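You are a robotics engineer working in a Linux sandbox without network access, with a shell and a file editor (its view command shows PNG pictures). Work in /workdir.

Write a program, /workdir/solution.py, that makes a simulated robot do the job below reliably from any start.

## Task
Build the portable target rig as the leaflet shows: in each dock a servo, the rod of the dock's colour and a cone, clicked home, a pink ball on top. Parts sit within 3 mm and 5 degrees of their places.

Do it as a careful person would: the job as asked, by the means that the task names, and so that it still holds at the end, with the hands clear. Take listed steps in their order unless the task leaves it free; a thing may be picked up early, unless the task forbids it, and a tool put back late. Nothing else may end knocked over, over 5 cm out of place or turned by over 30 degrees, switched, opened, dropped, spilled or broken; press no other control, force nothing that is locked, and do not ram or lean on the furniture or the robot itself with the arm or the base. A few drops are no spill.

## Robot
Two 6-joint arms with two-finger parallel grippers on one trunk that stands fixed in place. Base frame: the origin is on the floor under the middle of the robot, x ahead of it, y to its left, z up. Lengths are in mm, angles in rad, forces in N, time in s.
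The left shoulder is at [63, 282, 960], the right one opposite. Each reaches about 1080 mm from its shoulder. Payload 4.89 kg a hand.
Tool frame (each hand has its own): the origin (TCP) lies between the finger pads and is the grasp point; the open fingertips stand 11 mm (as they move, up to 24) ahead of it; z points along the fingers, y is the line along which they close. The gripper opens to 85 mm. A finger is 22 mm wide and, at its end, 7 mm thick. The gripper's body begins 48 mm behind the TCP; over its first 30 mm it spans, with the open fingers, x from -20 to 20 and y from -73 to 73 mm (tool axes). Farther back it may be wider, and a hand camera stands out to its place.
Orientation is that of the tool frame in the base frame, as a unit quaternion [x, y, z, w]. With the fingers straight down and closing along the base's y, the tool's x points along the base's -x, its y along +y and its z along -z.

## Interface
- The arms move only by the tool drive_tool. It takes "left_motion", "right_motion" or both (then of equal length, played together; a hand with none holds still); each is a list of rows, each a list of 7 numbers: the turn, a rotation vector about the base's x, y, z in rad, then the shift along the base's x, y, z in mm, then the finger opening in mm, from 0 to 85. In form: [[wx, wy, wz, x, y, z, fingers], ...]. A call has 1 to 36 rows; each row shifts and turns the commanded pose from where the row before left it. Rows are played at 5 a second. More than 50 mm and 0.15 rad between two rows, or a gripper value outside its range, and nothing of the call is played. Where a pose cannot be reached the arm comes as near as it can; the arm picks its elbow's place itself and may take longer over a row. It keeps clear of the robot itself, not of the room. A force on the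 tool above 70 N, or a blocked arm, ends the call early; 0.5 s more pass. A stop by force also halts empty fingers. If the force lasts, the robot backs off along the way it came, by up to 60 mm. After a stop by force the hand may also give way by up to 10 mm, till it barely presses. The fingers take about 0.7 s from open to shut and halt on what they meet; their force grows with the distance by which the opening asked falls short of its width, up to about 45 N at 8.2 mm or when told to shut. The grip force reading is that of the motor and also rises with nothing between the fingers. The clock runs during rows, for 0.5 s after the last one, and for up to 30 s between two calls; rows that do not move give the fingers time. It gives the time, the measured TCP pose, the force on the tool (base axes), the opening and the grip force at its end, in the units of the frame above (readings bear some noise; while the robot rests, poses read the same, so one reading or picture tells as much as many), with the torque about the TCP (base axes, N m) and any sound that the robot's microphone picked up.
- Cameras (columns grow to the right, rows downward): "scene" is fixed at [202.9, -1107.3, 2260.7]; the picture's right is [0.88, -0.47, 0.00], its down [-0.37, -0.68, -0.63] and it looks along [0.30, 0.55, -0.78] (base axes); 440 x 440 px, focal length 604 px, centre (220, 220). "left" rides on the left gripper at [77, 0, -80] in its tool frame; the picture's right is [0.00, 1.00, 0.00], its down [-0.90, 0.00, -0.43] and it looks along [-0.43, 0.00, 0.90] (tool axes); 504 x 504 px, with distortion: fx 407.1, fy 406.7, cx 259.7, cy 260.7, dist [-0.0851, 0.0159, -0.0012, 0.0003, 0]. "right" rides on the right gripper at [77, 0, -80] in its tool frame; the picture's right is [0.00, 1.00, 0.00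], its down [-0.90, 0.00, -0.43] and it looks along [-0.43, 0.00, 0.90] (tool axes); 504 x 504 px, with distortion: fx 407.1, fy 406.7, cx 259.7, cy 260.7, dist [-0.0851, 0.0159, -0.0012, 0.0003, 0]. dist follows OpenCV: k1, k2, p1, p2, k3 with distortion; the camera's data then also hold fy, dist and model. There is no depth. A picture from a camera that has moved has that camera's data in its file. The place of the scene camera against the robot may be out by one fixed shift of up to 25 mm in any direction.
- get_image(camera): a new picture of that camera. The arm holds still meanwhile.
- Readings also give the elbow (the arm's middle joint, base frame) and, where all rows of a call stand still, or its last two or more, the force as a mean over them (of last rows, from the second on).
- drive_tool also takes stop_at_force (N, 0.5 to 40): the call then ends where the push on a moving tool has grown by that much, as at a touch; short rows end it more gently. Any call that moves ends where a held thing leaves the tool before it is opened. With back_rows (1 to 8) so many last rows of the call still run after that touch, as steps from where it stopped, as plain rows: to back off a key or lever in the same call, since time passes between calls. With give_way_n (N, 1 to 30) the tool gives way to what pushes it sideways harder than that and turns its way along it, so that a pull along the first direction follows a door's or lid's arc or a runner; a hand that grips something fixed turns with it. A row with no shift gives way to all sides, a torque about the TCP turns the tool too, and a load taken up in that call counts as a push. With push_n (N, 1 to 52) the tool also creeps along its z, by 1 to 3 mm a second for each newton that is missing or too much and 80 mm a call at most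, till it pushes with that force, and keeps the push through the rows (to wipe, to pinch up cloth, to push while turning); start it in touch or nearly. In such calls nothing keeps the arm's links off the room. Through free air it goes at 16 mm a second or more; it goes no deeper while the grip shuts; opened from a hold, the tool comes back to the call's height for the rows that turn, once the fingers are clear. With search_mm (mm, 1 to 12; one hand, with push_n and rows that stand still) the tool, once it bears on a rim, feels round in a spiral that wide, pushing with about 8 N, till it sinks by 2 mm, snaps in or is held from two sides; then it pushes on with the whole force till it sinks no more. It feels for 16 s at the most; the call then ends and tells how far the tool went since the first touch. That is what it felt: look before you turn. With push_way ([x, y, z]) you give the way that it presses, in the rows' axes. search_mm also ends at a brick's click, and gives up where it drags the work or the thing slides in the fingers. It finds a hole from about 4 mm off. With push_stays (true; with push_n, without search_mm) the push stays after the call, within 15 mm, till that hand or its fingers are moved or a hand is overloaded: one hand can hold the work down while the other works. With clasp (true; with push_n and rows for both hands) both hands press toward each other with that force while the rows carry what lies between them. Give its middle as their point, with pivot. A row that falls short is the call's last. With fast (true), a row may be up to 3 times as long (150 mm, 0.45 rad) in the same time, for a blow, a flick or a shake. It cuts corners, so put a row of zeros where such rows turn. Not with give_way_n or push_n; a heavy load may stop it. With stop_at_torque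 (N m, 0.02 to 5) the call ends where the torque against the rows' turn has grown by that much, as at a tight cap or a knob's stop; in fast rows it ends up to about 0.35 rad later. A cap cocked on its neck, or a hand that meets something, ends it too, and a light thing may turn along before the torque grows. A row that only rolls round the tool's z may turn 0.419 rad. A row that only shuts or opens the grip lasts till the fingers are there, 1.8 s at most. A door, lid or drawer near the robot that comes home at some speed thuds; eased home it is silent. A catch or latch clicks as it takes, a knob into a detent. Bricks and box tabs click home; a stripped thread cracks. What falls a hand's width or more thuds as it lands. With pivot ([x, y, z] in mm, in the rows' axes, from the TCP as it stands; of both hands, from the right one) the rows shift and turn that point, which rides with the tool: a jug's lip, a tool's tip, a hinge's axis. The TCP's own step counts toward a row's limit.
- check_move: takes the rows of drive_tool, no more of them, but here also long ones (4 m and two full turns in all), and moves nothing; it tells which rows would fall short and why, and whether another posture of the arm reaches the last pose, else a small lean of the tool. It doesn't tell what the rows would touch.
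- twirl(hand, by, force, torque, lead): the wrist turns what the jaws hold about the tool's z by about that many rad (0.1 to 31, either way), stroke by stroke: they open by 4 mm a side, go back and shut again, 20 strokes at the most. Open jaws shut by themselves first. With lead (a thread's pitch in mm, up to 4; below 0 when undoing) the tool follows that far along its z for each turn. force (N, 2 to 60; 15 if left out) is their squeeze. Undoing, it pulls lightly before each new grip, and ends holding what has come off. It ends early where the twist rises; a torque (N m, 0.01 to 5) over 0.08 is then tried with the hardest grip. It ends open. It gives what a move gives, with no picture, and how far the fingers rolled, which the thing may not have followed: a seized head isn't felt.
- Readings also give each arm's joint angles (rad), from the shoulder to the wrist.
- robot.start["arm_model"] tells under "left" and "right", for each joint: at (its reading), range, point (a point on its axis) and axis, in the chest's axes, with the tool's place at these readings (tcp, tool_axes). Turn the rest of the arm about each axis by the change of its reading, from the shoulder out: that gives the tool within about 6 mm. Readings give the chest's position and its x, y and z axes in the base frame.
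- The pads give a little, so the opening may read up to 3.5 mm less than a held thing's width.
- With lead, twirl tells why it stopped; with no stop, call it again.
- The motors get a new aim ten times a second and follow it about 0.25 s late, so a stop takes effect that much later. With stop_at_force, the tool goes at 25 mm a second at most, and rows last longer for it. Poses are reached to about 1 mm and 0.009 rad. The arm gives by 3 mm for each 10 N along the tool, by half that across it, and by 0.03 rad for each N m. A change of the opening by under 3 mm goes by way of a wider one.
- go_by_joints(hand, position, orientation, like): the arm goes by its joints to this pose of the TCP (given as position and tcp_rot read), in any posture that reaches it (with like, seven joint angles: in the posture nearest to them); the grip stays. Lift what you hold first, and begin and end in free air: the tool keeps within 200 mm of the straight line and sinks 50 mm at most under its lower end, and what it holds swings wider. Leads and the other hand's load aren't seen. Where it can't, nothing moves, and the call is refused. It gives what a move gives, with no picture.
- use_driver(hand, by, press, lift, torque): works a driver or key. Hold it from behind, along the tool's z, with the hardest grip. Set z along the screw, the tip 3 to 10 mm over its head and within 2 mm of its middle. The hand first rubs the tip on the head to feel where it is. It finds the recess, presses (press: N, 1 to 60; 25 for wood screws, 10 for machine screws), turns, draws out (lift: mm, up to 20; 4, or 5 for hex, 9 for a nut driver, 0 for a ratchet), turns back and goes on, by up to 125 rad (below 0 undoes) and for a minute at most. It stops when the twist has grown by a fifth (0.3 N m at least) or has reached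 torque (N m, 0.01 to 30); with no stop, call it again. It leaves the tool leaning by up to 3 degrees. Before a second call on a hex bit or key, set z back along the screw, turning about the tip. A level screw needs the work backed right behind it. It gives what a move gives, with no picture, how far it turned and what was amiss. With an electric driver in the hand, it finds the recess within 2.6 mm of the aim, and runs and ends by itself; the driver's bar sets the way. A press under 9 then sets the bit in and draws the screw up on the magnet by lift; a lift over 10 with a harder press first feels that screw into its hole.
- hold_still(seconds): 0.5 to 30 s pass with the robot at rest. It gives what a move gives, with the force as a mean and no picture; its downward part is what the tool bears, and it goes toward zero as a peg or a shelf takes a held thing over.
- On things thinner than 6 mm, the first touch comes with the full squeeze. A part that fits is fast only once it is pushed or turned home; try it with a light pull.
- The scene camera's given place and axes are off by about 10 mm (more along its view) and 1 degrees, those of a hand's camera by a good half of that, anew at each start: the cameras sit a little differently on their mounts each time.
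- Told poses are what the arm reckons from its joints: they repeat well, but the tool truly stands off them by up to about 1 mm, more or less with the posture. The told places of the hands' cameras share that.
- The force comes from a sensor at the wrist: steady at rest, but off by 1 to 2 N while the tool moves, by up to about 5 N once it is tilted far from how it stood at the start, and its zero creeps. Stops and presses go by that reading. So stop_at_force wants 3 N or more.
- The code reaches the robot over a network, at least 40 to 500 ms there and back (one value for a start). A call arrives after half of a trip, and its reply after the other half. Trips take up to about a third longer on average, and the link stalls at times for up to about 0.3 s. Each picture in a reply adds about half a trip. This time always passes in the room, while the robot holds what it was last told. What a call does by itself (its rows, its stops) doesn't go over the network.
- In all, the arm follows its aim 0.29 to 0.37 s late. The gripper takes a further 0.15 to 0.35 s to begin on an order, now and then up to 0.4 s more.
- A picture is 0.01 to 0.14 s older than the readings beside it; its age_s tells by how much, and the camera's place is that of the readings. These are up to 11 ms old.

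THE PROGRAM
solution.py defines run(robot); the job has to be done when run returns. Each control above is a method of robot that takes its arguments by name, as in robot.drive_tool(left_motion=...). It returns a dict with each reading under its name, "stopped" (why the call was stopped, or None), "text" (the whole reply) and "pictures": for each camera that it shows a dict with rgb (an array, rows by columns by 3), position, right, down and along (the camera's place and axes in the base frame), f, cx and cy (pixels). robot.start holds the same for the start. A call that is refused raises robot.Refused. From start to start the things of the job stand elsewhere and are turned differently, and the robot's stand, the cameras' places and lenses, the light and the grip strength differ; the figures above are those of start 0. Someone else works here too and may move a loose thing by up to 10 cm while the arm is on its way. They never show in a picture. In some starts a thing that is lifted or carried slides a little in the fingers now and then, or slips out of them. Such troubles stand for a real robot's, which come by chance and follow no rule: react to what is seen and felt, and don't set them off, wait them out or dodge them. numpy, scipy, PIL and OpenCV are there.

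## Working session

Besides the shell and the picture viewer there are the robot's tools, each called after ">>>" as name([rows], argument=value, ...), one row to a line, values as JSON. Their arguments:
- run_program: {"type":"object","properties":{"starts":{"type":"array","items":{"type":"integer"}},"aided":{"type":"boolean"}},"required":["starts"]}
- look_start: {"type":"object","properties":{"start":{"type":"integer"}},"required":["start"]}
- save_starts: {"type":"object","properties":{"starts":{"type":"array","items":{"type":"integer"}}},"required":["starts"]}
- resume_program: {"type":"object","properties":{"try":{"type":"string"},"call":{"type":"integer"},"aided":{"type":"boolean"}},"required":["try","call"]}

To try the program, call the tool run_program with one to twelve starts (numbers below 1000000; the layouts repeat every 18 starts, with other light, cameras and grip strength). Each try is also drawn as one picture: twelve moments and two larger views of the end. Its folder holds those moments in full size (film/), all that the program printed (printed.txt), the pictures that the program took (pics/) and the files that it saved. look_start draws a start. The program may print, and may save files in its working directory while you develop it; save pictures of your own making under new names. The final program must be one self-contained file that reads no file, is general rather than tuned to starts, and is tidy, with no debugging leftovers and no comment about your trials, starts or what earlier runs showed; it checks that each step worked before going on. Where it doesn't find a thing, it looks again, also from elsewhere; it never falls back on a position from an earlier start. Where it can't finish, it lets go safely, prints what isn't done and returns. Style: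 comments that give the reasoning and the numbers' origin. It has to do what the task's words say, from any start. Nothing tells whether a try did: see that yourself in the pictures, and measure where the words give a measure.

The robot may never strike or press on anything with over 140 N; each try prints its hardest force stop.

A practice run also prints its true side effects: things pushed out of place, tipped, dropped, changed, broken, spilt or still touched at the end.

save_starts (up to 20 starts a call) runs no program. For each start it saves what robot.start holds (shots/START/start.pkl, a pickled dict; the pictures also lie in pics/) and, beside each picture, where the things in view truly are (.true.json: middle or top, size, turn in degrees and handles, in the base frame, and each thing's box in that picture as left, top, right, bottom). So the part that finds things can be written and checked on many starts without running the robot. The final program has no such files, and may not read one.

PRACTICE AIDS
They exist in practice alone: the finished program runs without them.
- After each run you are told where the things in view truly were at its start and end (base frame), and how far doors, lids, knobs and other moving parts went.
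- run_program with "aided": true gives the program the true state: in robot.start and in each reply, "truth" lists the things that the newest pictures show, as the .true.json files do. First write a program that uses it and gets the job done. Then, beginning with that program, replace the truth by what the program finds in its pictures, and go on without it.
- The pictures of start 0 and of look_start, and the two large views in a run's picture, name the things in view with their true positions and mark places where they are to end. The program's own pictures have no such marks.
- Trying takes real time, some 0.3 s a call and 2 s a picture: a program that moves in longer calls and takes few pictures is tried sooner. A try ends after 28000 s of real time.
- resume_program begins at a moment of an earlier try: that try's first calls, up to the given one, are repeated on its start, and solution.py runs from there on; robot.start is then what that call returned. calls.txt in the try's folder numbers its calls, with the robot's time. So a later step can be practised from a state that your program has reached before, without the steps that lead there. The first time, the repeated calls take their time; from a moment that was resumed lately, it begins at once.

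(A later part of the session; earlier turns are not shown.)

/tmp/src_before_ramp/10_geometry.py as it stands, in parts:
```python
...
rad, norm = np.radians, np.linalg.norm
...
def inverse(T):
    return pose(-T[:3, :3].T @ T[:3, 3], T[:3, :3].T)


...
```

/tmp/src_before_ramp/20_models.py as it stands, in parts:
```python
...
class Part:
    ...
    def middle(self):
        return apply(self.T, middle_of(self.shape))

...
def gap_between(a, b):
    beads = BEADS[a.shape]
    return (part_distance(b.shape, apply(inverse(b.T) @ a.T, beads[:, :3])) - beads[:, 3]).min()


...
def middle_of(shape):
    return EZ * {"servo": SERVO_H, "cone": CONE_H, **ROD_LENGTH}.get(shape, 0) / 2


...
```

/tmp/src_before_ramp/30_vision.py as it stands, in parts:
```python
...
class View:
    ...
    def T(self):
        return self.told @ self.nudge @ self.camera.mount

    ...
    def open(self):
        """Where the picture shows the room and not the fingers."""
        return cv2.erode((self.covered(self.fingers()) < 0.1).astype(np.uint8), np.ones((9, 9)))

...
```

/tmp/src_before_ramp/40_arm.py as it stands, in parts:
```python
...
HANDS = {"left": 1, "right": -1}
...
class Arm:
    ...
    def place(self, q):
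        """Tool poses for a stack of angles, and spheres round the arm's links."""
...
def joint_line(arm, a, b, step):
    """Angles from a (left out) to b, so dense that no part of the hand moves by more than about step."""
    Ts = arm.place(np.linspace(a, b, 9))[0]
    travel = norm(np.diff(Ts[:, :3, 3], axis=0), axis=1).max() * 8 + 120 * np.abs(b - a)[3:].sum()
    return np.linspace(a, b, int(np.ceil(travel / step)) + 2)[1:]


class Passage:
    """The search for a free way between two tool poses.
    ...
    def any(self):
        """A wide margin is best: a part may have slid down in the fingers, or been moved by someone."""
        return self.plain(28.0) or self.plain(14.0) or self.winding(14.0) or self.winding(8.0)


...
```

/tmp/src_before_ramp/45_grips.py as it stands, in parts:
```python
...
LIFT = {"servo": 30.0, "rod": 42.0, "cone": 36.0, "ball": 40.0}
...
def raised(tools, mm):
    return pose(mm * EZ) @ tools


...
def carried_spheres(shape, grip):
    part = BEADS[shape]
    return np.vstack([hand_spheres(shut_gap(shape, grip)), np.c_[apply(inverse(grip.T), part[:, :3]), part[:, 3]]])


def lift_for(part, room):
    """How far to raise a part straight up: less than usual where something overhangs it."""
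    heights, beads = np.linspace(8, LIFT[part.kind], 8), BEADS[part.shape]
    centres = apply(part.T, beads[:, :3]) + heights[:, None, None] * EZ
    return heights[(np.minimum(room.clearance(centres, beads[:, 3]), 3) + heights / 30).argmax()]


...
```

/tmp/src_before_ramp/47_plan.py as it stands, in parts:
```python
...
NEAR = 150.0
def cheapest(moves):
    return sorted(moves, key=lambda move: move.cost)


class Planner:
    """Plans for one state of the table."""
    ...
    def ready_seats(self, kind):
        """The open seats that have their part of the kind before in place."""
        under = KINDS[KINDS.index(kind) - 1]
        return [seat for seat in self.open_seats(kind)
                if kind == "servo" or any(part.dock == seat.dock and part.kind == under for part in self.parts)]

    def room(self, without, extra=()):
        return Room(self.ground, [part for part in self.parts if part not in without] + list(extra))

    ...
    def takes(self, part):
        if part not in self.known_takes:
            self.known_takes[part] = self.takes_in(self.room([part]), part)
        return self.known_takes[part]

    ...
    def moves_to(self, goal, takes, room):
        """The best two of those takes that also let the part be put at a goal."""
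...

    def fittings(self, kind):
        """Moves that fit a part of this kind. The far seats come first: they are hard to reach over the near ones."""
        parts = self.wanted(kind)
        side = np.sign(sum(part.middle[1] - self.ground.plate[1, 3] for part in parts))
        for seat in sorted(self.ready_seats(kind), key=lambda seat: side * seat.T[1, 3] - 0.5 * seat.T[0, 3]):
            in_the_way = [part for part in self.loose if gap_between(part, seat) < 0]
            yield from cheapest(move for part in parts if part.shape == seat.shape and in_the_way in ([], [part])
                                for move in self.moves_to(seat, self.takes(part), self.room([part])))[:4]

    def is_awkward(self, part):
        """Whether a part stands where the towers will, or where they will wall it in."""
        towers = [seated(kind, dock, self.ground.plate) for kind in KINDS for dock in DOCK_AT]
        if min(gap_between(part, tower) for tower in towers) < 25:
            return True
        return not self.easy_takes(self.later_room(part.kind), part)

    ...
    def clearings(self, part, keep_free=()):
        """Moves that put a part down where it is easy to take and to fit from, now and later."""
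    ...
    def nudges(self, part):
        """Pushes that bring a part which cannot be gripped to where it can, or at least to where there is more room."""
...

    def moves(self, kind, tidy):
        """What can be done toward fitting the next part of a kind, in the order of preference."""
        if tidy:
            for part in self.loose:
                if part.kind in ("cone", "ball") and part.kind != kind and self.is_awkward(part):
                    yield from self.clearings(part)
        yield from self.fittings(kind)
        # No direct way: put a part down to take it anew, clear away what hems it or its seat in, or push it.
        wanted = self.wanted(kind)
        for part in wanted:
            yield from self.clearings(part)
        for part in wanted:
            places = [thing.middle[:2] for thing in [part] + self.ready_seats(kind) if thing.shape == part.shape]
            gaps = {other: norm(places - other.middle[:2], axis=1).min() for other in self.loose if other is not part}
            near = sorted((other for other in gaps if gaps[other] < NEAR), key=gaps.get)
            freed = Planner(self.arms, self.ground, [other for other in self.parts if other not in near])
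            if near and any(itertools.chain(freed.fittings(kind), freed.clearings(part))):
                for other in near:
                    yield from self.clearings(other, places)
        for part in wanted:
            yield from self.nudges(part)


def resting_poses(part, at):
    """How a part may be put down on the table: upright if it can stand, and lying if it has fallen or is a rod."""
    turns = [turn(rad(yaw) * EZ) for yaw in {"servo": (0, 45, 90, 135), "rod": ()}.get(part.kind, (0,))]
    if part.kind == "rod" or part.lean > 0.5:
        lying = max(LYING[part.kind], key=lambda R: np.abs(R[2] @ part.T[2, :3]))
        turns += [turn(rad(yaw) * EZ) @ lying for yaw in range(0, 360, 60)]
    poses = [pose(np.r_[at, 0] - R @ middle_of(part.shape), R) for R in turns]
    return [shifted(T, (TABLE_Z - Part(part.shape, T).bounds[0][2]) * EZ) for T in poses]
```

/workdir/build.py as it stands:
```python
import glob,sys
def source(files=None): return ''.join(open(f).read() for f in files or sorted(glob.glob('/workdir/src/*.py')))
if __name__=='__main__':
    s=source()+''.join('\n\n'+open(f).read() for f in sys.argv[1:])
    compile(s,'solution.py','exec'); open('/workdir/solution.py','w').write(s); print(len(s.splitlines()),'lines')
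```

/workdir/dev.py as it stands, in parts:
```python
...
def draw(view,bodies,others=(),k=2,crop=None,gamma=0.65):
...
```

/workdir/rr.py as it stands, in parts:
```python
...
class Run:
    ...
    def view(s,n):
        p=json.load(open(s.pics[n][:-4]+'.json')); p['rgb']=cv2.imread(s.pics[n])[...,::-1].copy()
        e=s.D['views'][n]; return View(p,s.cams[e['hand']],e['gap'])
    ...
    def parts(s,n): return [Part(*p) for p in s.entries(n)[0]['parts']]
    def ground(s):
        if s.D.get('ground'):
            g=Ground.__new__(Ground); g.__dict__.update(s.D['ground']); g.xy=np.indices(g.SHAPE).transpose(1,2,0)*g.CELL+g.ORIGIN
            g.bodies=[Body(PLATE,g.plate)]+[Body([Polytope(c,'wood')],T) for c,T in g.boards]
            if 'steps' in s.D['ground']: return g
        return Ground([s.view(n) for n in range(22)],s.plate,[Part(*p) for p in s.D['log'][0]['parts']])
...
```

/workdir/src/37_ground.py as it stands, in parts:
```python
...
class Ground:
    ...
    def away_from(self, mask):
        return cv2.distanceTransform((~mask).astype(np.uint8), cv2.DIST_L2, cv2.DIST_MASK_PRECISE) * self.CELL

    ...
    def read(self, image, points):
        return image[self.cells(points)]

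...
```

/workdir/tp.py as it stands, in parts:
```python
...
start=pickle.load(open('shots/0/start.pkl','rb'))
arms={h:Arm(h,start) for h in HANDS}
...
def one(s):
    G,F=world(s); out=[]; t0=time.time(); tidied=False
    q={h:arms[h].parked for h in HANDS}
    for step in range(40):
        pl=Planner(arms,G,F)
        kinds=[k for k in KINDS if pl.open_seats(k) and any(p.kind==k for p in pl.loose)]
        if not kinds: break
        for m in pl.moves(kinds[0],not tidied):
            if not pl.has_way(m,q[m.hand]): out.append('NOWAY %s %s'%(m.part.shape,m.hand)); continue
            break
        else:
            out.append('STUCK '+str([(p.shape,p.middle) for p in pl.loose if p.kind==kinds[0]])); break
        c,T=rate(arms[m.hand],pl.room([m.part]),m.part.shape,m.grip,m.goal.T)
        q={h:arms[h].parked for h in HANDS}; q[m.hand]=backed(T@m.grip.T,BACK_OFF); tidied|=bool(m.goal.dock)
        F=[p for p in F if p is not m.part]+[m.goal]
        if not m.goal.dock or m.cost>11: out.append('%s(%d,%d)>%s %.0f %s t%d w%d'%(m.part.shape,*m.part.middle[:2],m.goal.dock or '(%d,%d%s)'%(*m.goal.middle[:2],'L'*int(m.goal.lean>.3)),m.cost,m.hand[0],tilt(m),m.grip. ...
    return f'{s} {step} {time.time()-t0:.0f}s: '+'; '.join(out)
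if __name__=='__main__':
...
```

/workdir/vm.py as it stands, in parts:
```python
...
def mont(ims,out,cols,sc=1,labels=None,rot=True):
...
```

View /tmp/a.png

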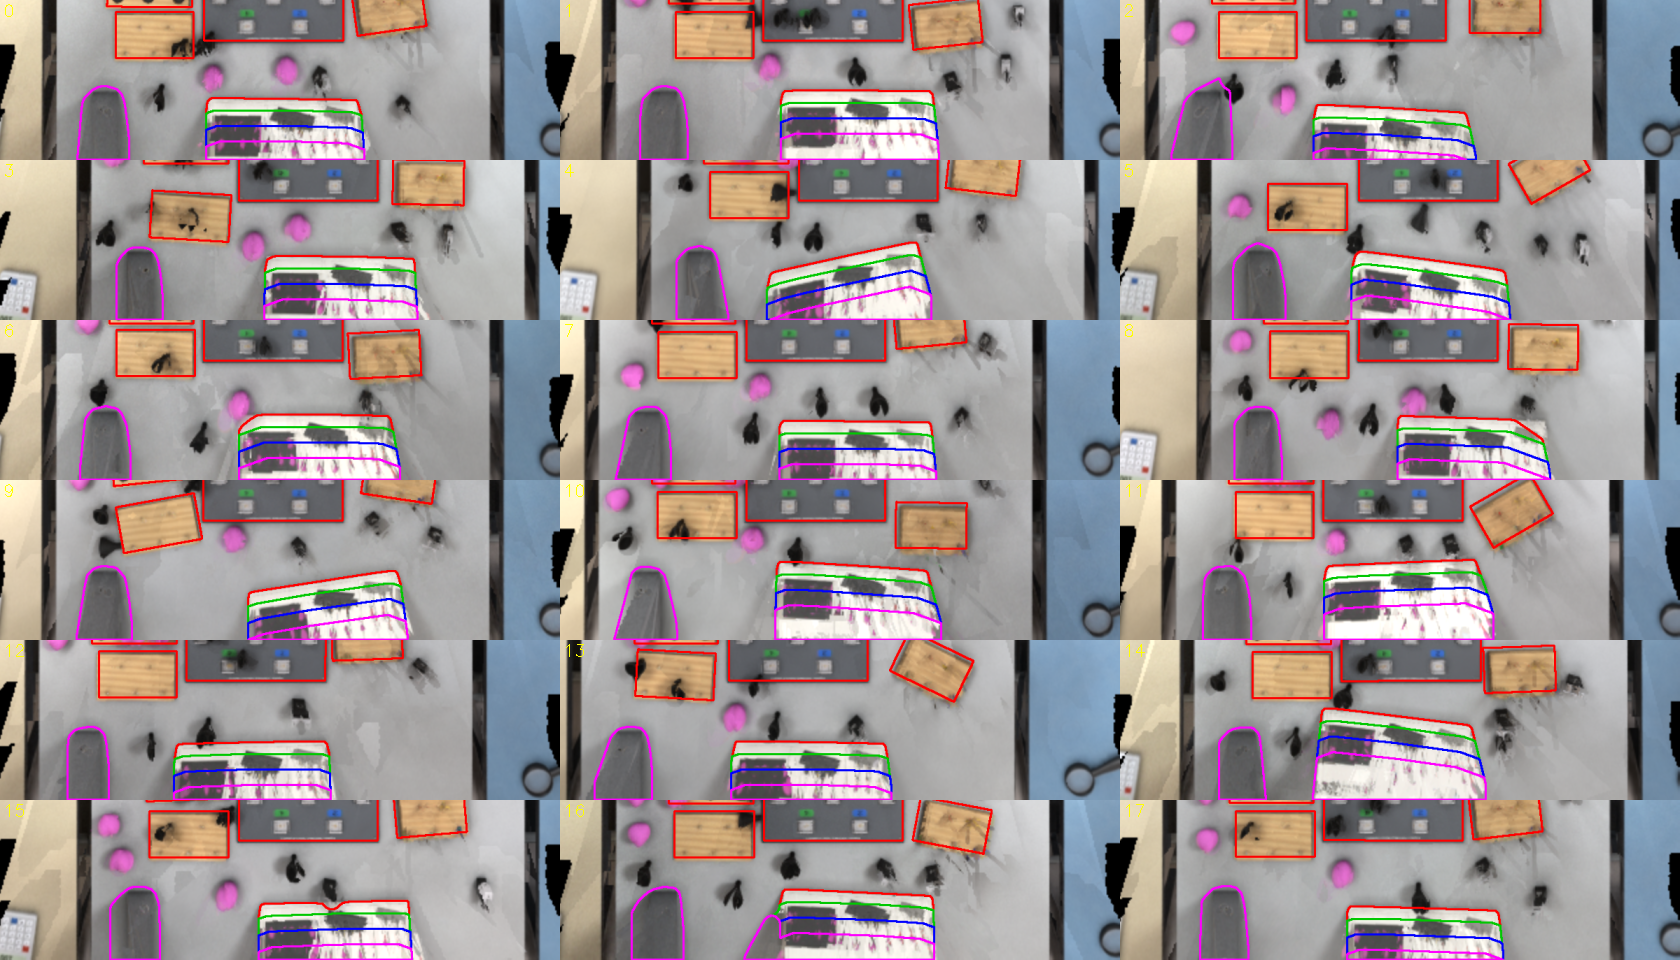

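```bash
cd /workdir; python3 - <<'E'
p='src/47_plan.py'; s=open(p).read()
old=s[s.index("    def fittings(self, kind):"):s.index("    def is_awkward")]
new='''    def fittings(self, kind, parts):
        """Moves that fit one of these parts. The far seats come first: they are hard to reach over the near ones."""
        side = np.sign(sum(part.middle[1] - self.ground.plate[1, 3] for part in parts))
        for seat in sorted(self.ready_seats(kind), key=lambda seat: side * seat.T[1, 3] - 0.5 * seat.T[0, 3]):
            in_the_way = [part for part in self.loose if gap_between(part, seat) < 0]
            yield from cheapest(move for part in parts if part.shape == seat.shape and in_the_way in ([], [part])
                                for move in self.moves_to(seat, self.takes(part), self.room([part])))[:4]

'''
s=s.replace(old,new)
old=s[s.index("    def moves(self, kind, tidy):"):s.index("def resting_poses")]
new='''    def neighbours(self, part, places):
        """The other loose parts that are near one of these places, the nearest first."""
        gaps = {other: norm(np.subtract(places, other.middle[:2]), axis=1).min()
                for other in self.loose if other is not part}
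        return sorted((other for other in gaps if gaps[other] < NEAR), key=gaps.get)

    def moves(self, kind, tidy):
        """What can be done toward fitting the next part of a kind, in the order of preference."""
        wanted = self.wanted(kind)
        # A part that has fallen among the towers gets harder to take with each one that grows.
        for part in wanted:
            if part.lean > 0.3 and self.is_awkward(part):
                yield from self.fittings(kind, [part])
                yield from self.clearings(part)
                if not self.takes(part) and not self.neighbours(part, [part.middle[:2]]):
                    yield from self.nudges(part)
        if tidy:
            for part in self.loose:
                if part.kind in ("cone", "ball") and part.kind != kind and self.is_awkward(part):
                    yield from self.clearings(part)
        yield from self.fittings(kind, wanted)
        # No direct way: put a part down to take it anew, clear away what hems it or its seat in, or push it.
        for part in wanted:
            yield from self.clearings(part)
        for part in wanted:
            places = [thing.middle[:2] for thing in [part] + self.ready_seats(kind) if thing.shape == part.shape]
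            near = self.neighbours(part, places)
            freed = Planner(self.arms, self.ground, [other for other in self.parts if other not in near])
            if near and any(itertools.chain(freed.fittings(kind, [part]), freed.clearings(part))):
                for other in near:
                    yield from self.clearings(other, places)
        for part in wanted:
            yield from self.nudges(part)


'''
s=s.replace(old,new)
open(p,'w').write(s)
p='tp.py'; s=open(p).read()
s=s.replace("        q={h:arms[h].parked for h in HANDS}; q[m.hand]","""        room=pl.room([m.part]); A=arms[m.hand]; ps=Passage(A,room,carried_spheres(m.part.shape,m.grip),raised(m.start@m.grip.T,lift_for(m.part,room)),raised(T@m.grip.T,LIFT[m.part.kind])); w=ps.any()
        if w:
            pts=np.vstack([(A.place(joint_line(A,a,b,10))[0]@inverse(m.grip.T))[:,:3]@np.r_[middle_of(m.part.shape),1] for a,b in zip([ps.ends[0]]+w,w)]); e=G.read(G.away_from(~G.table),pts)
            stat.append((len(pts),(e<10).sum(),(e<50).sum(),pts[:,2].max(),(pts[:,0]>900).sum()))
        q={h:arms[h].parked for h in HANDS}; q[m.hand]""").replace("tidied=False","tidied=False; stat=[]").replace("return f'{s} {step} {time.time()-t0:.0f}s: '","stat=np.array(stat); return f'{s} {step} {time.time()-t0:.0f}s off{stat[:,1].sum()/stat[:,0].sum():.2f} edge{stat[:,2].sum()/stat[:,0].sum():.2f} back{stat[:,4].sum()/stat[:,0].sum():.2f} z{stat[:,3].mean():.0f}: '")
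open(p,'w').write(s)
E
time python3 tp.py 2>&1 | cut -c1-330
```

```text
0 22 24s off0.00 edge0.03 back0.19 z991: ball(979,19)>(732,472) 5 l t0 w58; cone(746,-160)>(852,-560) 4 r t24 w48
1 22 30s off0.00 edge0.03 back0.21 z1003: cone(827,-68)>(708,256) 4 l t24 w48; cone(829,-150)>(684,-8) 4 l t24 w48
2 21 25s off0.00 edge0.02 back0.13 z990: cone(876,-31)>(684,88) 4 r t24 w48
3 22 21s off0.02 edge0.03 back0.25 z973: cone(811,-41)>(684,88) 4 r t24 w48; ball(973,53)>(732,616) 5 l t0 w58
4 21 26s off0.00 edge0.02 back0.15 z969: ball(787,-135)>(684,-80) 5 l t0 w58
5 22 27s off0.00 edge0.02 back0.23 z986: cone(952,62)>(708,568L) 11 l t90 w48; cone(830,98)>(660,112) 4 l t24 w48; ball(739,-263)>green 12 r t0 w58
6 21 22s off0.00 edge0.03 back0.17 z987: cone(851,-44)>(708,424) 4 l t24 w48
7 22 24s off0.00 edge0.02 back0.20 z990: cone(1002,-56)>(708,-608) 4 r t32 w48; ball(772,-284)>(732,424) 6 l t0 w58
8 22 24s off0.00 edge0.00 back0.25 z984: cone(809,-42)>(708,-464) 4 r t24 w48; ball(1010,43)>(684,40) 11 l t0 w58; ball(707,-314)>green 12 r t0 w58
9 23 26s off0.00 edge0.05 back0.11 z972: ball(948,-125)>(684,-560) 5 r t0 w58; cone(756,-34)>(684,16) 4 r t24 w48; cone(800,-229)>(660,232) 4 r t24 w48
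10 21 26s off0.00 edge0.01 back0.22 z994: ball(785,-284)>(684,-80) 5 r t0 w58
11 21 23s off0.00 edge0.02 back0.16 z972: cone(849,-47)>(684,-8) 4 r t24 w48; ball(651,-380)>blue 11 r t0 w58
12 22 26s off0.00 edge0.03 back0.13 z980: cone(832,-104)>(684,-104) 4 r t24 w48; cone(765,-183)>(732,424) 4 l t24 w48
13 22 24s off0.00 edge0.03 back0.19 z976: cone(901,-226)>(732,376) 6 r t40 w48; cone(1013,-178)>(780,136) 4 r t32 w48
14 22 21s off0.00 edge0.01 back0.18 z975: cone(844,-82)>(684,280) 4 r t24 w48; ball(787,-183)>(684,64) 5 l t0 w58
15 22 21s off0.00 edge0.02 back0.20 z977: cone(964,40)>(684,-80) 4 l t32 w48; cone(826,-136)>(732,616) 4 l t24 w48; ball(861,-481)>blue 11 r t0 w58; ball(1048,-142)>green 12 r t0 w58
16 21 26s off0.00 edge0.02 back0.22 z987: cone(759,-234)>(684,-56) 4 r t24 w48; ball(780,-574)>blue 11 r t0 w58
17 23 25s off0.01 edge0.05 back0.18 z990: cone(848,-169)>(684,256) 4 r t24 w48; cone(792,-65)>(684,40) 4 r t24 w48; cone(1045,52)>(684,376) 14 l t56 w48
real	3m49.913s
user	7m34.474s
sys	0m1.041s
```

```bash
cd /workdir; python3 build.py x_debug.py; wc -l solution.py
```

```text
2290 lines
2290 solution.py
```

>>> run_program(starts=[36,37,38,39,40,41])

```text
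start 36: the program ran to its end; ended at 898 s after 382 calls; force stops 0; side effects: none; picture: runs/018_start36/film.png
truly, at the start (base frame, mm): target ball middle [1002.0, -189.0, 769.0], turned -57.0 degrees; target ball middle [979.0, 19.0, 769.0], turned 96.0 degrees; target ball middle [717.0, -556.0, 769.0], turned -177.0 degrees; target ball middle [661.0, -289.0, 769.0], turned -20.0 degrees; target ball middle [642.0, -398.0, 769.0], turned -156.0 degrees; target servo middle [1092.0, 350.0, 782.0], turned -132.0 degrees; red grip rod middle [801.0, 276.0, 787.0], turned -82.0 degrees; ball cone middle [893.0, -193.0, 779.0], turned -9.0 degrees; target servo middle [657.0, 21.0, 782.0], turned -57.0 degrees; blue grip rod middle [855.0, 390.0, 827.0], turned -82.0 degrees; ball cone middle [912.0, -268.0, 779.0], turned 81.0 degrees; target servo middle [673.0, 158.0, 782.0], turned -136.0 degrees; yellow grip rod middle [791.0, 345.0, 797.0], turned -82.0 degrees; ball cone middle [1049.0, -338.0, 769.0], turned 43.0 degrees; target servo middle [712.0, 320.0, 782.0], turned 147.0 degrees; green grip rod middle [875.0, 252.0, 817.0], turned -82.0 degrees
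truly, at the end (base frame, mm): target ball middle [870.0, -95.0, 1028.0], turned -87.0 degrees; target ball middle [790.0, 130.0, 968.0], turned 90.0 degrees; target ball middle [870.0, 55.0, 1048.0], turned -105.0 degrees; target ball middle [790.0, -170.0, 1008.0], turned -4.0 degrees; target ball middle [790.0, -20.0, 988.0], turned -126.0 degrees; target servo middle [790.0, 130.0, 795.0], turned -90.0 degrees; red grip rod middle [790.0, 130.0, 862.0], turned -96.0 degrees; ball cone middle [790.0, -170.0, 959.0], turned -9.0 degrees; target servo middle [790.0, -170.0, 795.0], turned -90.0 degrees; blue grip rod middle [870.0, 55.0, 902.0], turned -98.0 degrees; ball cone middle [870.0, -95.0, 979.0], turned 127.0 degrees; target servo middle [790.0, -20.0, 795.0], turned -90.0 degrees; yellow grip rod middle [790.0, -20.0, 872.0], turned -105.0 degrees; ball cone middle [790.0, -20.0, 939.0], turned 58.0 degrees; target servo middle [870.0, -95.0, 795.0], turned 90.0 degrees; green grip rod middle [870.0, -95.0, 892.0], turned -112.0 degrees
The rig is built.
cpu 110 views 114 MB 498

start 37: the program ran to its end; ended at 867 s after 375 calls; force stops 0; side effects: none; picture: runs/018_start37/film.png
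truly, at the start (base frame, mm): target ball middle [971.0, -193.0, 769.0], turned 88.0 degrees; target ball middle [671.0, -135.0, 769.0], turned 175.0 degrees; target ball middle [781.0, -568.0, 769.0], turned -60.0 degrees; target ball middle [656.0, -233.0, 769.0], turned 126.0 degrees; target ball middle [612.0, -414.0, 769.0], turned 93.0 degrees; target servo middle [719.0, 475.0, 782.0], turned -89.0 degrees; red grip rod middle [843.0, 268.0, 787.0], turned -84.0 degrees; ball cone middle [974.0, 44.0, 769.0], turned -165.0 degrees; target servo middle [705.0, 395.0, 782.0], turned 156.0 degrees; blue grip rod middle [901.0, 380.0, 827.0], turned -84.0 degrees; ball cone middle [829.0, -150.0, 779.0], turned -56.0 degrees; target servo middle [834.0, 509.0, 782.0], turned -175.0 degrees; yellow grip rod middle [835.0, 338.0, 797.0], turned -84.0 degrees; ball cone middle [839.0, -242.0, 759.0], turned -83.0 degrees; target servo middle [974.0, 474.0, 782.0], turned -179.0 degrees; green grip rod middle [916.0, 241.0, 817.0], turned -84.0 degrees
truly, at the end (base frame, mm): target ball middle [790.0, -170.0, 1008.0], turned 62.0 degrees; target ball middle [790.0, 130.0, 968.0], turned -169.0 degrees; target ball middle [870.0, -95.0, 1028.0], turned -30.0 degrees; target ball middle [870.0, 55.0, 1048.0], turned 157.0 degrees; target ball middle [790.0, -20.0, 988.0], turned 122.0 degrees; target servo middle [870.0, -95.0, 795.0], turned -90.0 degrees; red grip rod middle [790.0, 130.0, 862.0], turned -98.0 degrees; ball cone middle [790.0, -20.0, 939.0], turned -103.0 degrees; target servo middle [790.0, -170.0, 795.0], turned 90.0 degrees; blue grip rod middle [870.0, 55.0, 902.0], turned -102.0 degrees; ball cone middle [870.0, 55.0, 999.0], turned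 -40.0 degrees; target servo middle [870.0, 55.0, 795.0], turned 90.0 degrees; yellow grip rod middle [790.0, -20.0, 872.0], turned -98.0 degrees; ball cone middle [790.0, -170.0, 959.0], turned -100.0 degrees; target servo middle [790.0, -20.0, 795.0], turned 90.0 degrees; green grip rod middle [870.0, -95.0, 892.0], turned -112.0 degrees
The rig is built.
cpu 110 views 114 MB 498

start 38: the program ran to its end; ended at 862 s after 384 calls; force stops 0; side effects: none; picture: runs/018_start38/film.png
truly, at the start (base frame, mm): target ball middle [1061.0, -321.0, 769.0], turned 79.0 degrees; target ball middle [684.0, -608.0, 769.0], turned 23.0 degrees; target ball middle [880.0, -608.0, 769.0], turned -138.0 degrees; target ball middle [638.0, -343.0, 769.0], turned -30.0 degrees; target ball middle [653.0, -486.0, 769.0], turned 36.0 degrees; target servo middle [693.0, 333.0, 782.0], turned -4.0 degrees; red grip rod middle [801.0, 271.0, 787.0], turned -91.0 degrees; ball cone middle [876.0, -32.0, 779.0], turned 35.0 degrees; target servo middle [721.0, 217.0, 782.0], turned 26.0 degrees; blue grip rod middle [873.0, 375.0, 827.0], turned -91.0 degrees; ball cone middle [674.0, -220.0, 769.0], turned -44.0 degrees; target servo middle [692.0, 388.0, 782.0], turned -15.0 degrees; yellow grip rod middle [802.0, 341.0, 797.0], turned -91.0 degrees; ball cone middle [1019.0, -474.0, 769.0], turned -170.0 degrees; target servo middle [662.0, -31.0, 782.0], turned -168.0 degrees; green grip rod middle [871.0, 235.0, 817.0], turned -91.0 degrees
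truly, at the end (base frame, mm): target ball middle [790.0, -220.0, 1008.0], turned 80.0 degrees; target ball middle [870.0, 5.0, 1048.0], turned 69.0 degrees; target ball middle [790.0, -70.0, 988.0], turned -107.0 degrees; target ball middle [790.0, 80.0, 968.0], turned -14.0 degrees; target ball middle [870.0, -145.0, 1028.0], turned 56.0 degrees; target servo middle [870.0, -145.0, 795.0], turned -90.0 degrees; red grip rod middle [790.0, 80.0, 862.0], turned -105.0 degrees; ball cone middle [870.0, -145.0, 979.0], turned 120.0 degrees; target servo middle [790.0, -220.0, 795.0], turned -90.0 degrees; blue grip rod middle [870.0, 5.0, 902.0], turned -108.0 degrees; ball cone middle [790.0, -70.0, 939.0], turned -29.0 degrees; target servo middle [870.0, 5.0, 795.0], turned -90.0 degrees; yellow grip rod middle [790.0, -70.0, 872.0], turned -132.0 degrees; ball cone middle [790.0, 80.0, 919.0], turned -125.0 degrees; target servo middle [790.0, -70.0, 795.0], turned -89.0 degrees; green grip rod middle [870.0, -145.0, 892.0], turned -121.0 degrees
the cone is not where it was; looking again
The rig is built.
cpu 116 views 116 MB 498

start 39: the program ran to its end; ended at 935 s after 378 calls; force stops 0; side effects: none; picture: runs/018_start39/film.png
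truly, at the start (base frame, mm): target ball middle [1022.0, -71.0, 769.0], turned -178.0 degrees; target ball middle [973.0, 54.0, 769.0], turned -25.0 degrees; target ball middle [782.0, -467.0, 769.0], turned -173.0 degrees; target ball middle [683.0, -35.0, 769.0], turned 94.0 degrees; target ball middle [621.0, -223.0, 769.0], turned 79.0 degrees; target servo middle [994.0, 334.0, 782.0], turned -81.0 degrees; red grip rod middle [835.0, 395.0, 787.0], turned -91.0 degrees; ball cone middle [793.0, -265.0, 771.0], turned -170.0 degrees; target servo middle [735.0, 337.0, 782.0], turned 120.0 degrees; blue grip rod middle [907.0, 499.0, 827.0], turned -91.0 degrees; ball cone middle [811.0, -41.0, 779.0], turned -3.0 degrees; target servo middle [1005.0, 478.0, 782.0], turned 173.0 degrees; yellow grip rod middle [836.0, 465.0, 797.0], turned -91.0 degrees; ball cone middle [981.0, -483.0, 769.0], turned 146.0 degrees; target servo middle [701.0, 487.0, 782.0], turned -37.0 degrees; green grip rod middle [905.0, 359.0, 817.0], turned -91.0 degrees
truly, at the end (base frame, mm): target ball middle [790.0, -70.0, 1008.0], turned 160.0 degrees; target ball middle [790.0, 80.0, 988.0], turned -29.0 degrees; target ball middle [870.0, 5.0, 1028.0], turned -140.0 degrees; target ball middle [870.0, 155.0, 1048.0], turned 108.0 degrees; target ball middle [790.0, 230.0, 968.0], turned 123.0 degrees; target servo middle [870.0, 155.0, 795.0], turned -90.0 degrees; red grip rod middle [790.0, 230.0, 862.0], turned -106.0 degrees; ball cone middle [870.0, 155.0, 999.0], turned -140.0 degrees; target servo middle [790.0, -70.0, 795.0], turned 90.0 degrees; blue grip rod middle [870.0, 155.0, 902.0], turned -122.0 degrees; ball cone middle [790.0, 230.0, 919.0], turned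 28.0 degrees; target servo middle [790.0, 230.0, 795.0], turned 90.0 degrees; yellow grip rod middle [790.0, 80.0, 872.0], turned -124.0 degrees; ball cone middle [790.0, 80.0, 939.0], turned -169.0 degrees; target servo middle [790.0, 80.0, 795.0], turned -90.0 degrees; green grip rod middle [870.0, 5.0, 892.0], turned -110.0 degrees
The rig is built.
cpu 99 views 114 MB 498

start 40: the program ran to its end; ended at 836 s after 366 calls; force stops 0; side effects: none; picture: runs/018_start40/film.png
truly, at the start (base frame, mm): target ball middle [787.0, -134.0, 775.0], turned -77.0 degrees; target ball middle [783.0, -270.0, 775.0], turned -90.0 degrees; target ball middle [645.0, -306.0, 769.0], turned -107.0 degrees; target ball middle [679.0, 56.0, 769.0], turned -176.0 degrees; target ball middle [611.0, -198.0, 769.0], turned -95.0 degrees; target servo middle [714.0, 423.0, 782.0], turned 145.0 degrees; red grip rod middle [796.0, 385.0, 787.0], turned -97.0 degrees; ball cone middle [988.0, -65.0, 769.0], turned -169.0 degrees; target servo middle [975.0, 405.0, 782.0], turned 9.0 degrees; blue grip rod middle [877.0, 481.0, 827.0], turned -97.0 degrees; ball cone middle [849.0, -437.0, 769.0], turned 49.0 degrees; target servo middle [969.0, 235.0, 782.0], turned -88.0 degrees; yellow grip rod middle [804.0, 455.0, 797.0], turned -97.0 degrees; ball cone middle [770.0, -434.0, 769.0], turned -22.0 degrees; target servo middle [715.0, 353.0, 782.0], turned 141.0 degrees; green grip rod middle [861.0, 342.0, 817.0], turned -97.0 degrees
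truly, at the end (base frame, mm): target ball middle [790.0, 80.0, 988.0], turned 6.0 degrees; target ball middle [790.0, -70.0, 1008.0], turned -75.0 degrees; target ball middle [870.0, 5.0, 1028.0], turned -91.0 degrees; target ball middle [870.0, 155.0, 1048.0], turned -176.0 degrees; target ball middle [790.0, 230.0, 968.0], turned -42.0 degrees; target servo middle [790.0, 80.0, 795.0], turned 90.0 degrees; red grip rod middle [790.0, 230.0, 862.0], turned -110.0 degrees; ball cone middle [870.0, 5.0, 979.0], turned 176.0 degrees; target servo middle [790.0, 230.0, 795.0], turned 91.0 degrees; blue grip rod middle [870.0, 155.0, 902.0], turned -123.0 degrees; ball cone middle [870.0, 155.0, 999.0], turned 93.0 degrees; target servo middle [790.0, -70.0, 795.0], turned -90.0 degrees; yellow grip rod middle [790.0, 80.0, 872.0], turned -131.0 degrees; ball cone middle [790.0, 230.0, 919.0], turned 23.0 degrees; target servo middle [870.0, 155.0, 795.0], turned 90.0 degrees; green grip rod middle [870.0, 5.0, 892.0], turned -120.0 degrees
The rig is built.
cpu 106 views 110 MB 498

start 41: the program ran to its end; ended at 987 s after 420 calls; force stops 0; side effects: none; picture: runs/018_start41/film.png
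truly, at the start (base frame, mm): target ball middle [920.0, -455.0, 769.0], turned 43.0 degrees; target ball middle [739.0, -264.0, 775.0], turned -89.0 degrees; target ball middle [730.0, -462.0, 769.0], turned 150.0 degrees; target ball middle [663.0, -221.0, 775.0], turned -89.0 degrees; target ball middle [689.0, -16.0, 769.0], turned 89.0 degrees; target servo middle [1030.0, 515.0, 782.0], turned -10.0 degrees; red grip rod middle [814.0, 381.0, 787.0], turned -59.0 degrees; ball cone middle [993.0, -115.0, 769.0], turned 161.0 degrees; target servo middle [706.0, 212.0, 782.0], turned -147.0 degrees; blue grip rod middle [820.0, 507.0, 827.0], turned -59.0 degrees; ball cone middle [917.0, -314.0, 779.0], turned 176.0 degrees; target servo middle [996.0, 234.0, 782.0], turned 153.0 degrees; yellow grip rod middle [778.0, 441.0, 797.0], turned -59.0 degrees; ball cone middle [953.0, 62.0, 757.0], turned 32.0 degrees; target servo middle [1034.0, 403.0, 782.0], turned -143.0 degrees; green grip rod middle [892.0, 387.0, 817.0], turned -59.0 degrees
truly, at the end (base frame, mm): target ball middle [870.0, 5.0, 1028.0], turned 73.0 degrees; target ball middle [790.0, -70.0, 1008.0], turned -74.0 degrees; target ball middle [790.0, 80.0, 988.0], turned -166.0 degrees; target ball middle [870.0, 155.0, 1048.0], turned -60.0 degrees; target ball middle [790.0, 230.0, 968.0], turned 118.0 degrees; target servo middle [870.0, 155.0, 795.0], turned -90.0 degrees; red grip rod middle [790.0, 230.0, 862.0], turned -74.0 degrees; ball cone middle [790.0, 80.0, 939.0], turned 180.0 degrees; target servo middle [870.0, 5.0, 795.0], turned -90.0 degrees; blue grip rod middle [870.0, 155.0, 902.0], turned -90.0 degrees; ball cone middle [870.0, 155.0, 999.0], turned -153.0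 degrees; target servo middle [790.0, 80.0, 795.0], turned 90.0 degrees; yellow grip rod middle [790.0, 80.0, 872.0], turned -93.0 degrees; ball cone middle [870.0, 5.0, 979.0], turned 18.0 degrees; target servo middle [790.0, 230.0, 795.0], turned 90.0 degrees; green grip rod middle [870.0, 5.0, 892.0], turned -88.0 degrees
the servo has slipped from the fingers; looking again
the cone is not where it was; looking again
The rig is built.
cpu 123 views 126 MB 498
```

```bash
cd /workdir; ls runs/018_start41; ls runs/018_start41/film; for s in 36 37 38 39 40 41; do echo == $s; grep -E "  !|  met|PRINT|stock" runs/018_start$s/log.txt | cut -c1-200 | head -12; done
```

```text
calls.txt
dump.pkl
film
film.png
log.txt
pics
printed.txt
solution.py
00_0s.png
01_25s.png
02_65s.png
03_120s.png
04_184s.png
05_232s.png
06_327s.png
07_405s.png
08_560s.png
09_691s.png
10_907s.png
11_987s.png
== 36
  82.1 stock 20
 383.2   met None [0.0 0.1 0.1 0.7 1.2 -0.9] [0.1 0.6 0.0]
 403.1   ! left [783.6 -166.2 900.1] stopped in row 4 (left hand): it sank and bears again, or is held from two sides; the commanded pose is now th {} snap
 503.6   ! left [866.0 56.2 938.8] stopped in row 4 (left hand): it sank and bears again, or is held from two sides; the commanded pose is now th {} snap
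 618.8   met None [0.3 -0.0 0.3 -0.6 -0.7 -1.3] [0.8 1.0 -0.5]
 637.4   ! right [786.3 -20.6 970.5] stopped in row 4 (right hand): it sank and bears again, or is held from two sides; the commanded pose is now t {} snap
 821.2   ! right [999.1 -190.4 775.7] stopped in row 1 (right hand): the held thing left the tool; the commanded pose is now the measured one {} None
 851.0   met None [0.0 -0.1 0.2 1.3 -0.7 0.7] [0.8 0.4 -0.5]
 893.6 stock 20
 897.7 PRINT The rig is built.
== 37
  74.7 stock 20
 862.7 stock 20
 866.5 PRINT The rig is built.
== 38
  72.5 stock 20
 291.9   met None [-0.0 -0.2 -0.0 -1.4 -1.2 0.1] [-0.3 -0.9 1.2]
 472.9 PRINT the cone is not where it was; looking again
 488.9 stock 20
 754.8   met None [0.3 0.0 0.2 -0.4 -0.9 1.2] [-1.0 -0.1 0.4]
 858.5 stock 20
 862.0 PRINT The rig is built.
== 39
  86.4 stock 20
 127.3   met None [0.3 0.1 -0.1 -0.8 -0.2 1.4] [-0.1 -0.2 0.6]
 213.1   met None [-0.0 -0.2 0.1 0.1 -1.3 -1.1] [-0.2 0.1 -0.1]
 320.4   met None [0.2 0.3 0.0 -1.1 -0.9 -0.8] [-0.9 -0.4 0.8]
 576.9   ! left [788.2 229.9 949.1] stopped in row 4 (left hand): it sank and bears again, or is held from two sides; the commanded pose is now th {} snap
 651.0   ! right [788.1 78.7 968.7] stopped in row 4 (right hand): it sank and bears again, or is held from two sides; the commanded pose is now t {} snap
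 805.9   met None [-0.1 -0.2 -0.2 -0.8 -2.0 0.5] [-0.5 0.0 0.2]
 929.8 stock 20
 934.7 PRINT The rig is built.
== 40
  76.2 stock 20
 157.5   met None [-0.2 -0.1 0.2 -1.3 0.7 -0.1] [0.4 -0.4 -0.3]
 238.3   met None [-0.3 0.2 -0.1 -1.5 -0.9 -1.0] [0.4 0.0 -0.1]
 270.8   met None [-0.3 0.2 0.0 -1.9 -0.3 0.5] [1.0 0.2 0.0]
 351.7   ! left [784.0 -66.4 899.8] stopped in row 4 (left hand): it sank and bears again, or is held from two sides; the commanded pose is now th {} snap
 365.7   met None [-0.1 0.1 0.1 -1.5 1.4 -0.6] [0.3 0.1 0.4]
 396.8   met None [-0.1 0.0 -0.3 -1.2 0.7 1.2] [0.9 0.0 0.3]
 724.7   met None [-0.3 -0.2 0.1 -0.6 1.4 0.4] [-0.2 0.8 0.5]
 831.7 stock 20
 836.2 PRINT The rig is built.
== 41
  80.6 stock 20
 309.9   ! left [980.0 377.1 950.5] stopped in row 8 (left hand): the held thing left the tool; the commanded pose is now the measured one {} thud
 312.2 PRINT the servo has slipped from the fingers; looking again
 326.9 stock 20
 422.9   met None [-0.1 -0.2 0.3 0.8 -0.4 -1.3] [-0.8 1.2 -0.4]
 442.6   ! left [783.5 -67.0 899.5] stopped in row 4 (left hand): it sank and bears again, or is held from two sides; the commanded pose is now th {} snap
 571.6   ! left [786.0 229.2 899.7] stopped in row 4 (left hand): it sank and bears again, or is held from two sides; the commanded pose is now th {} snap
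 687.6 PRINT the cone is not where it was; looking again
 704.8 stock 20
 869.5   met None [-0.1 -0.1 -0.1 -0.4 -1.7 0.3] [-0.4 1.0 0.5]
 982.0 stock 20
 986.6 PRINT The rig is built.
```

View /workdir/runs/018_start41/film.png

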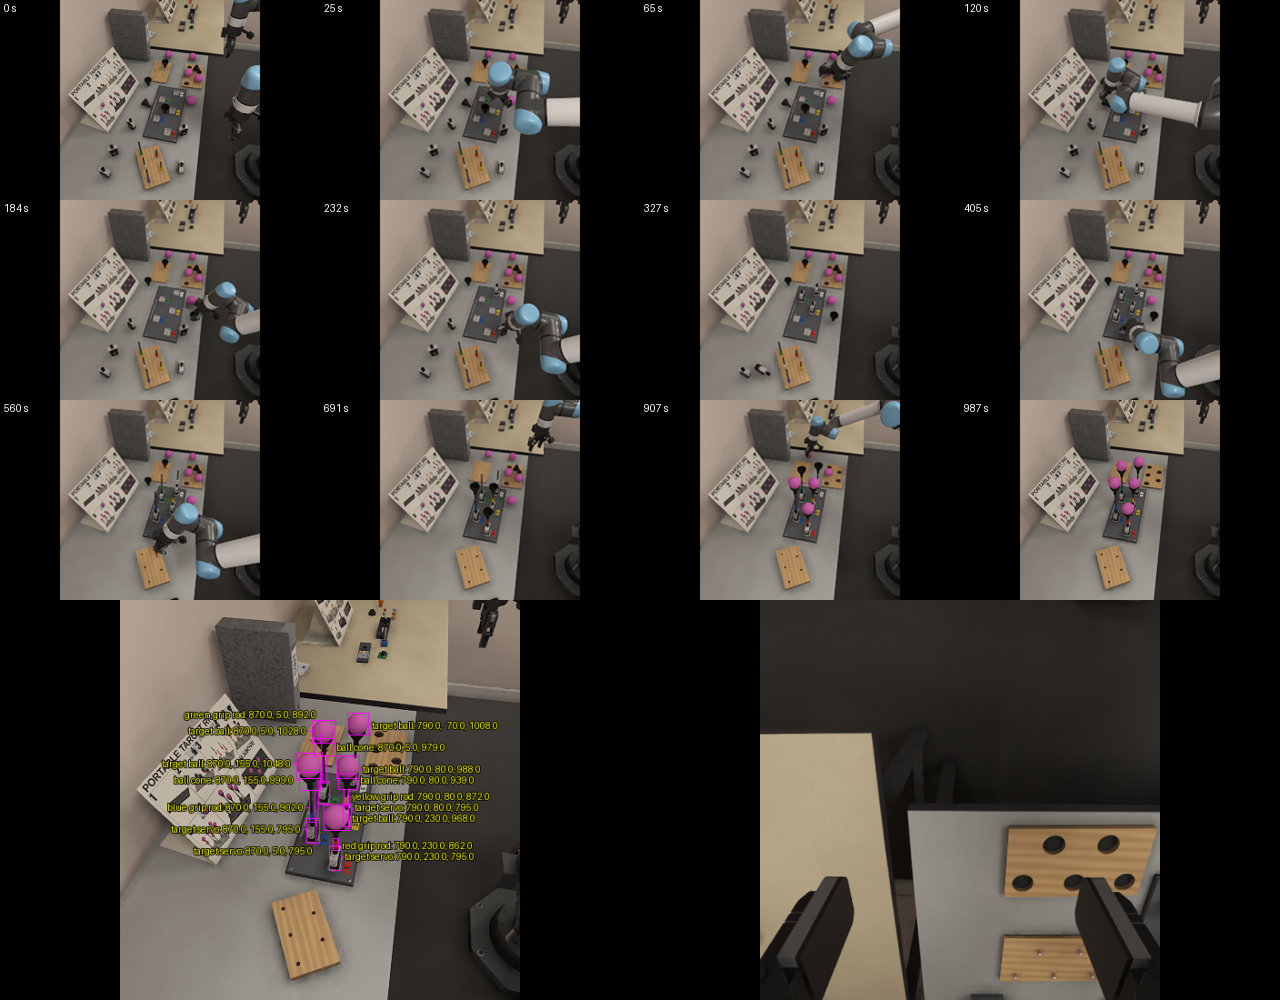

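```bash
cd /workdir; cat > t.py <<'E'
from rr import *
R=Run('018_start41')
es=[e for e in R.D['log'] if e['tag']=='after' and e['seen'][0][0]=='servo']
ims=[];lab=[]
for e in es:
    v=R.view(e['view']); ims.append(draw(v,[],k=1.5,crop=(e['seen'][0][1][:3,3]+[0,0,40],200))); lab.append(str(e['seen'][0][1][:2,3].round()))
n=len(R.pics)
v=R.view(n-1); ims.append(cv2.resize(draw(v,[],k=1),(400,400))); lab.append('insp')
mont(ims,'/tmp/a.png',3,1,lab)
E
python3 t.py; sed -n 1,110p src/20_models.py
```

```text
# ---------------------------------------------------------------------------
# The kit. Sizes were measured in close pictures; each part's origin is the
# middle of its foot (a ball's: its centre), with z along its axis.
# ---------------------------------------------------------------------------
TABLE_Z = 740.0
PLATE_HALF, PLATE_H = (94.3, 199.4), 10.0
DOCK_AT = {"red": (-35, 150), "blue": (45, 75), "yellow": (-35, 0), "green": (45, -75), "white": (-35, -150)}
DOCK_FLOOR, DOCK_RIM, LABEL_BEFORE_DOCK = 13.0, 20.3, 34.0
ROD_LENGTH = {"red": 90, "blue": 170, "yellow": 110, "green": 150, "white": 130}
SERVO_H, SOCKET_FLOOR = 83.5, 64.0
CONE_H, CONE_R, CONE_BORE = 57.6, 24.4, 17.0
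BALL_R, BALL_IN_CONE = 29.0, 78.0
# The balls are foam. Told to close to 35 mm, the fingers squeeze one to 38 mm with about 5 N.
BALL_OPENING, BALL_SQUEEZED = 35.0, 38.0
TRAY_H, RACK_H, RACK_FLOOR = 12.0, 22.0, 2.0


def plate_solids():
    solids = [box(both(PLATE_HALF[0]), both(PLATE_HALF[1]), (0, PLATE_H), "plate")]
    rim = (DOCK_RIM - 0.1, DOCK_RIM)
    for colour, (x, y) in DOCK_AT.items():
        label = [(x - LABEL_BEFORE_DOCK + sx * u, y + sy * v, z) for sx in (-1, 1) for sy in (-1, 1)
                 for u, v in ((9.9, 16.1), (8.9, 18.5), (6.6, 19.5)) for z in (PLATE_H, PLATE_H + 0.1)]
        solids += [Polytope(label, colour), box((x - 16.8, x + 16.8), (y - 20.8, y + 20.8), (PLATE_H, rim[0]), "wall")]
        for s in (-1, 1):
            solids += [box((x + s * 14, x + s * 16.8), (y - 20.8, y + 20.8), rim, "white"),
                       box((x - 14, x + 14), (y + s * 18, y + s * 20.8), rim, "white")]
    return solids


def servo_solids():
    """A black case and socket, and a pale bracket that hangs on a black hub."""
    half, full = np.linspace(0, np.pi, 9), np.arange(16) * np.pi / 8
    arm = [(-10.4, 60.6), (10.4, 60.6)] + [(10.4 * np.cos(a), 38.2 - 10.4 * np.sin(a)) for a in half]
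    return [box(both(17.35), both(13.4), (0, 49.6), "black"),
            lathe([(7.75, 63.4), (7.75, SERVO_H - 0.5), (7.25, SERVO_H)], "black", 24),
            box(both(23.9), both(10.4), (60.6, 63.4), "bracket"),
            Polytope([(x, 9.8 * np.cos(a), 38.2 + 9.8 * np.sin(a)) for x in both(21.1) for a in full], "black"),
            *(Polytope([(s * x, y, z) for x in (21.1, 23.9) for y, z in arm], "bracket") for s in (-1, 1))]


def rod_solids(colour):
    top = ROD_LENGTH[colour]
    return [lathe([(3.2, 0), (4, 0.8), (4, 26.5)], "black", 16),
            lathe([(6, 26.5), (6.5, 27), (6.5, 55.9), (6, 56.4)], colour, 16),
            lathe([(4, 56.4), (4, top - 0.8), (3.2, top)], "black", 16)]


def squeezed_ball_solids():
    round_ball = lathe([(BALL_R * np.sin(a), BALL_R * np.cos(a)) for a in np.linspace(0.1, np.pi - 0.1, 15)], "pink")
    return [Polytope(round_ball.corners[:, [0, 2, 1]] * (1, BALL_SQUEEZED / 2 / BALL_R, 1), "pink")]


PLATE = plate_solids()
SOLIDS = {
    "servo": servo_solids(),
    "cone": [lathe([(7.75, 0), (7.75, 17.5)], "black", 24),
             lathe([(7.75, 17.5), (CONE_R, 49.8), (CONE_R, CONE_H)], "black")],
    "ball": [Sphere(BALL_R - 0.2, "pink")],
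    "squeezed ball": squeezed_ball_solids(),
    **{colour: rod_solids(colour) for colour in ROD_LENGTH},
}

# Simpler hulls for keeping clear: a block is (half x, half y), a round is (lower radius, upper radius).
Hull = namedtuple("Hull", "form a b low high")
HULLS = {
    "servo": [Hull("block", 17.5, 13.5, 0, 50), Hull("block", 24, 10.5, 28, 63.5), Hull("round", 8, 8, 63, SERVO_H)],
    "cone": [Hull("round", 8, 8, 0, 17.5), Hull("round", 8, CONE_R, 17.5, 50), Hull("round", CONE_R, CONE_R, 50, CONE_H)],
    "ball": [Hull("ball", BALL_R, BALL_R, -BALL_R, BALL_R)],
    **{colour: [Hull("round", 4, 4, 0, top), Hull("round", 6.5, 6.5, 26.5, 56.5)] for colour, top in ROD_LENGTH.items()},
}


def hull_distance(hull, p):
    if hull.form == "ball":
        return norm(p, axis=-1) - hull.a
    height = np.maximum(hull.low - p[..., 2], p[..., 2] - hull.high)
    if hull.form == "block":
        gaps = np.stack([np.abs(p[..., 0]) - hull.a, np.abs(p[..., 1]) - hull.b, height], -1)
    else:
        slope = (hull.b - hull.a) / (hull.high - hull.low)
        radius = hull.a + slope * (np.clip(p[..., 2], hull.low, hull.high) - hull.low)
        gaps = np.stack([(np.hypot(p[..., 0], p[..., 1]) - radius) / np.hypot(1, slope), height], -1)
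    return norm(np.maximum(gaps, 0), axis=-1) + np.minimum(gaps.max(-1), 0)


def part_distance(shape, points):
    return np.min([hull_distance(hull, points) for hull in HULLS[shape]], 0)


def beads(a, b, radius, spacing):
    """Spheres (x, y, z, radius) in a row from a to b."""
    points = np.linspace(a, b, int(np.ceil(norm(np.subtract(b, a)) / spacing)) + 1)
    return np.c_[points, np.full(len(points), radius)]


# A carried part, as spheres that fill it.
BEADS = {
    "servo": np.vstack([beads((-8, 0, 12), (8, 0, 12), 18, 20), beads((-13, 0, 36), (13, 0, 36), 16, 15),
                        beads((-15, 0, 55), (15, 0, 55), 14, 15), [(0, 0, 75, 11)]]),
    "cone": np.array([(0, 0, 7, 10), (0, 0, 22, 13), (0, 0, 36, 19)]
                     + [(14 * np.cos(a), 14 * np.sin(a), 50, 12) for a in np.arange(6) * np.pi / 3]),
    "ball": np.array([(0, 0, 0, BALL_R)]),
    **{colour: beads((0, 0, 4), (0, 0, top - 4), 7, 10) for colour, top in ROD_LENGTH.items()},
}


def kind_of(shape):
```

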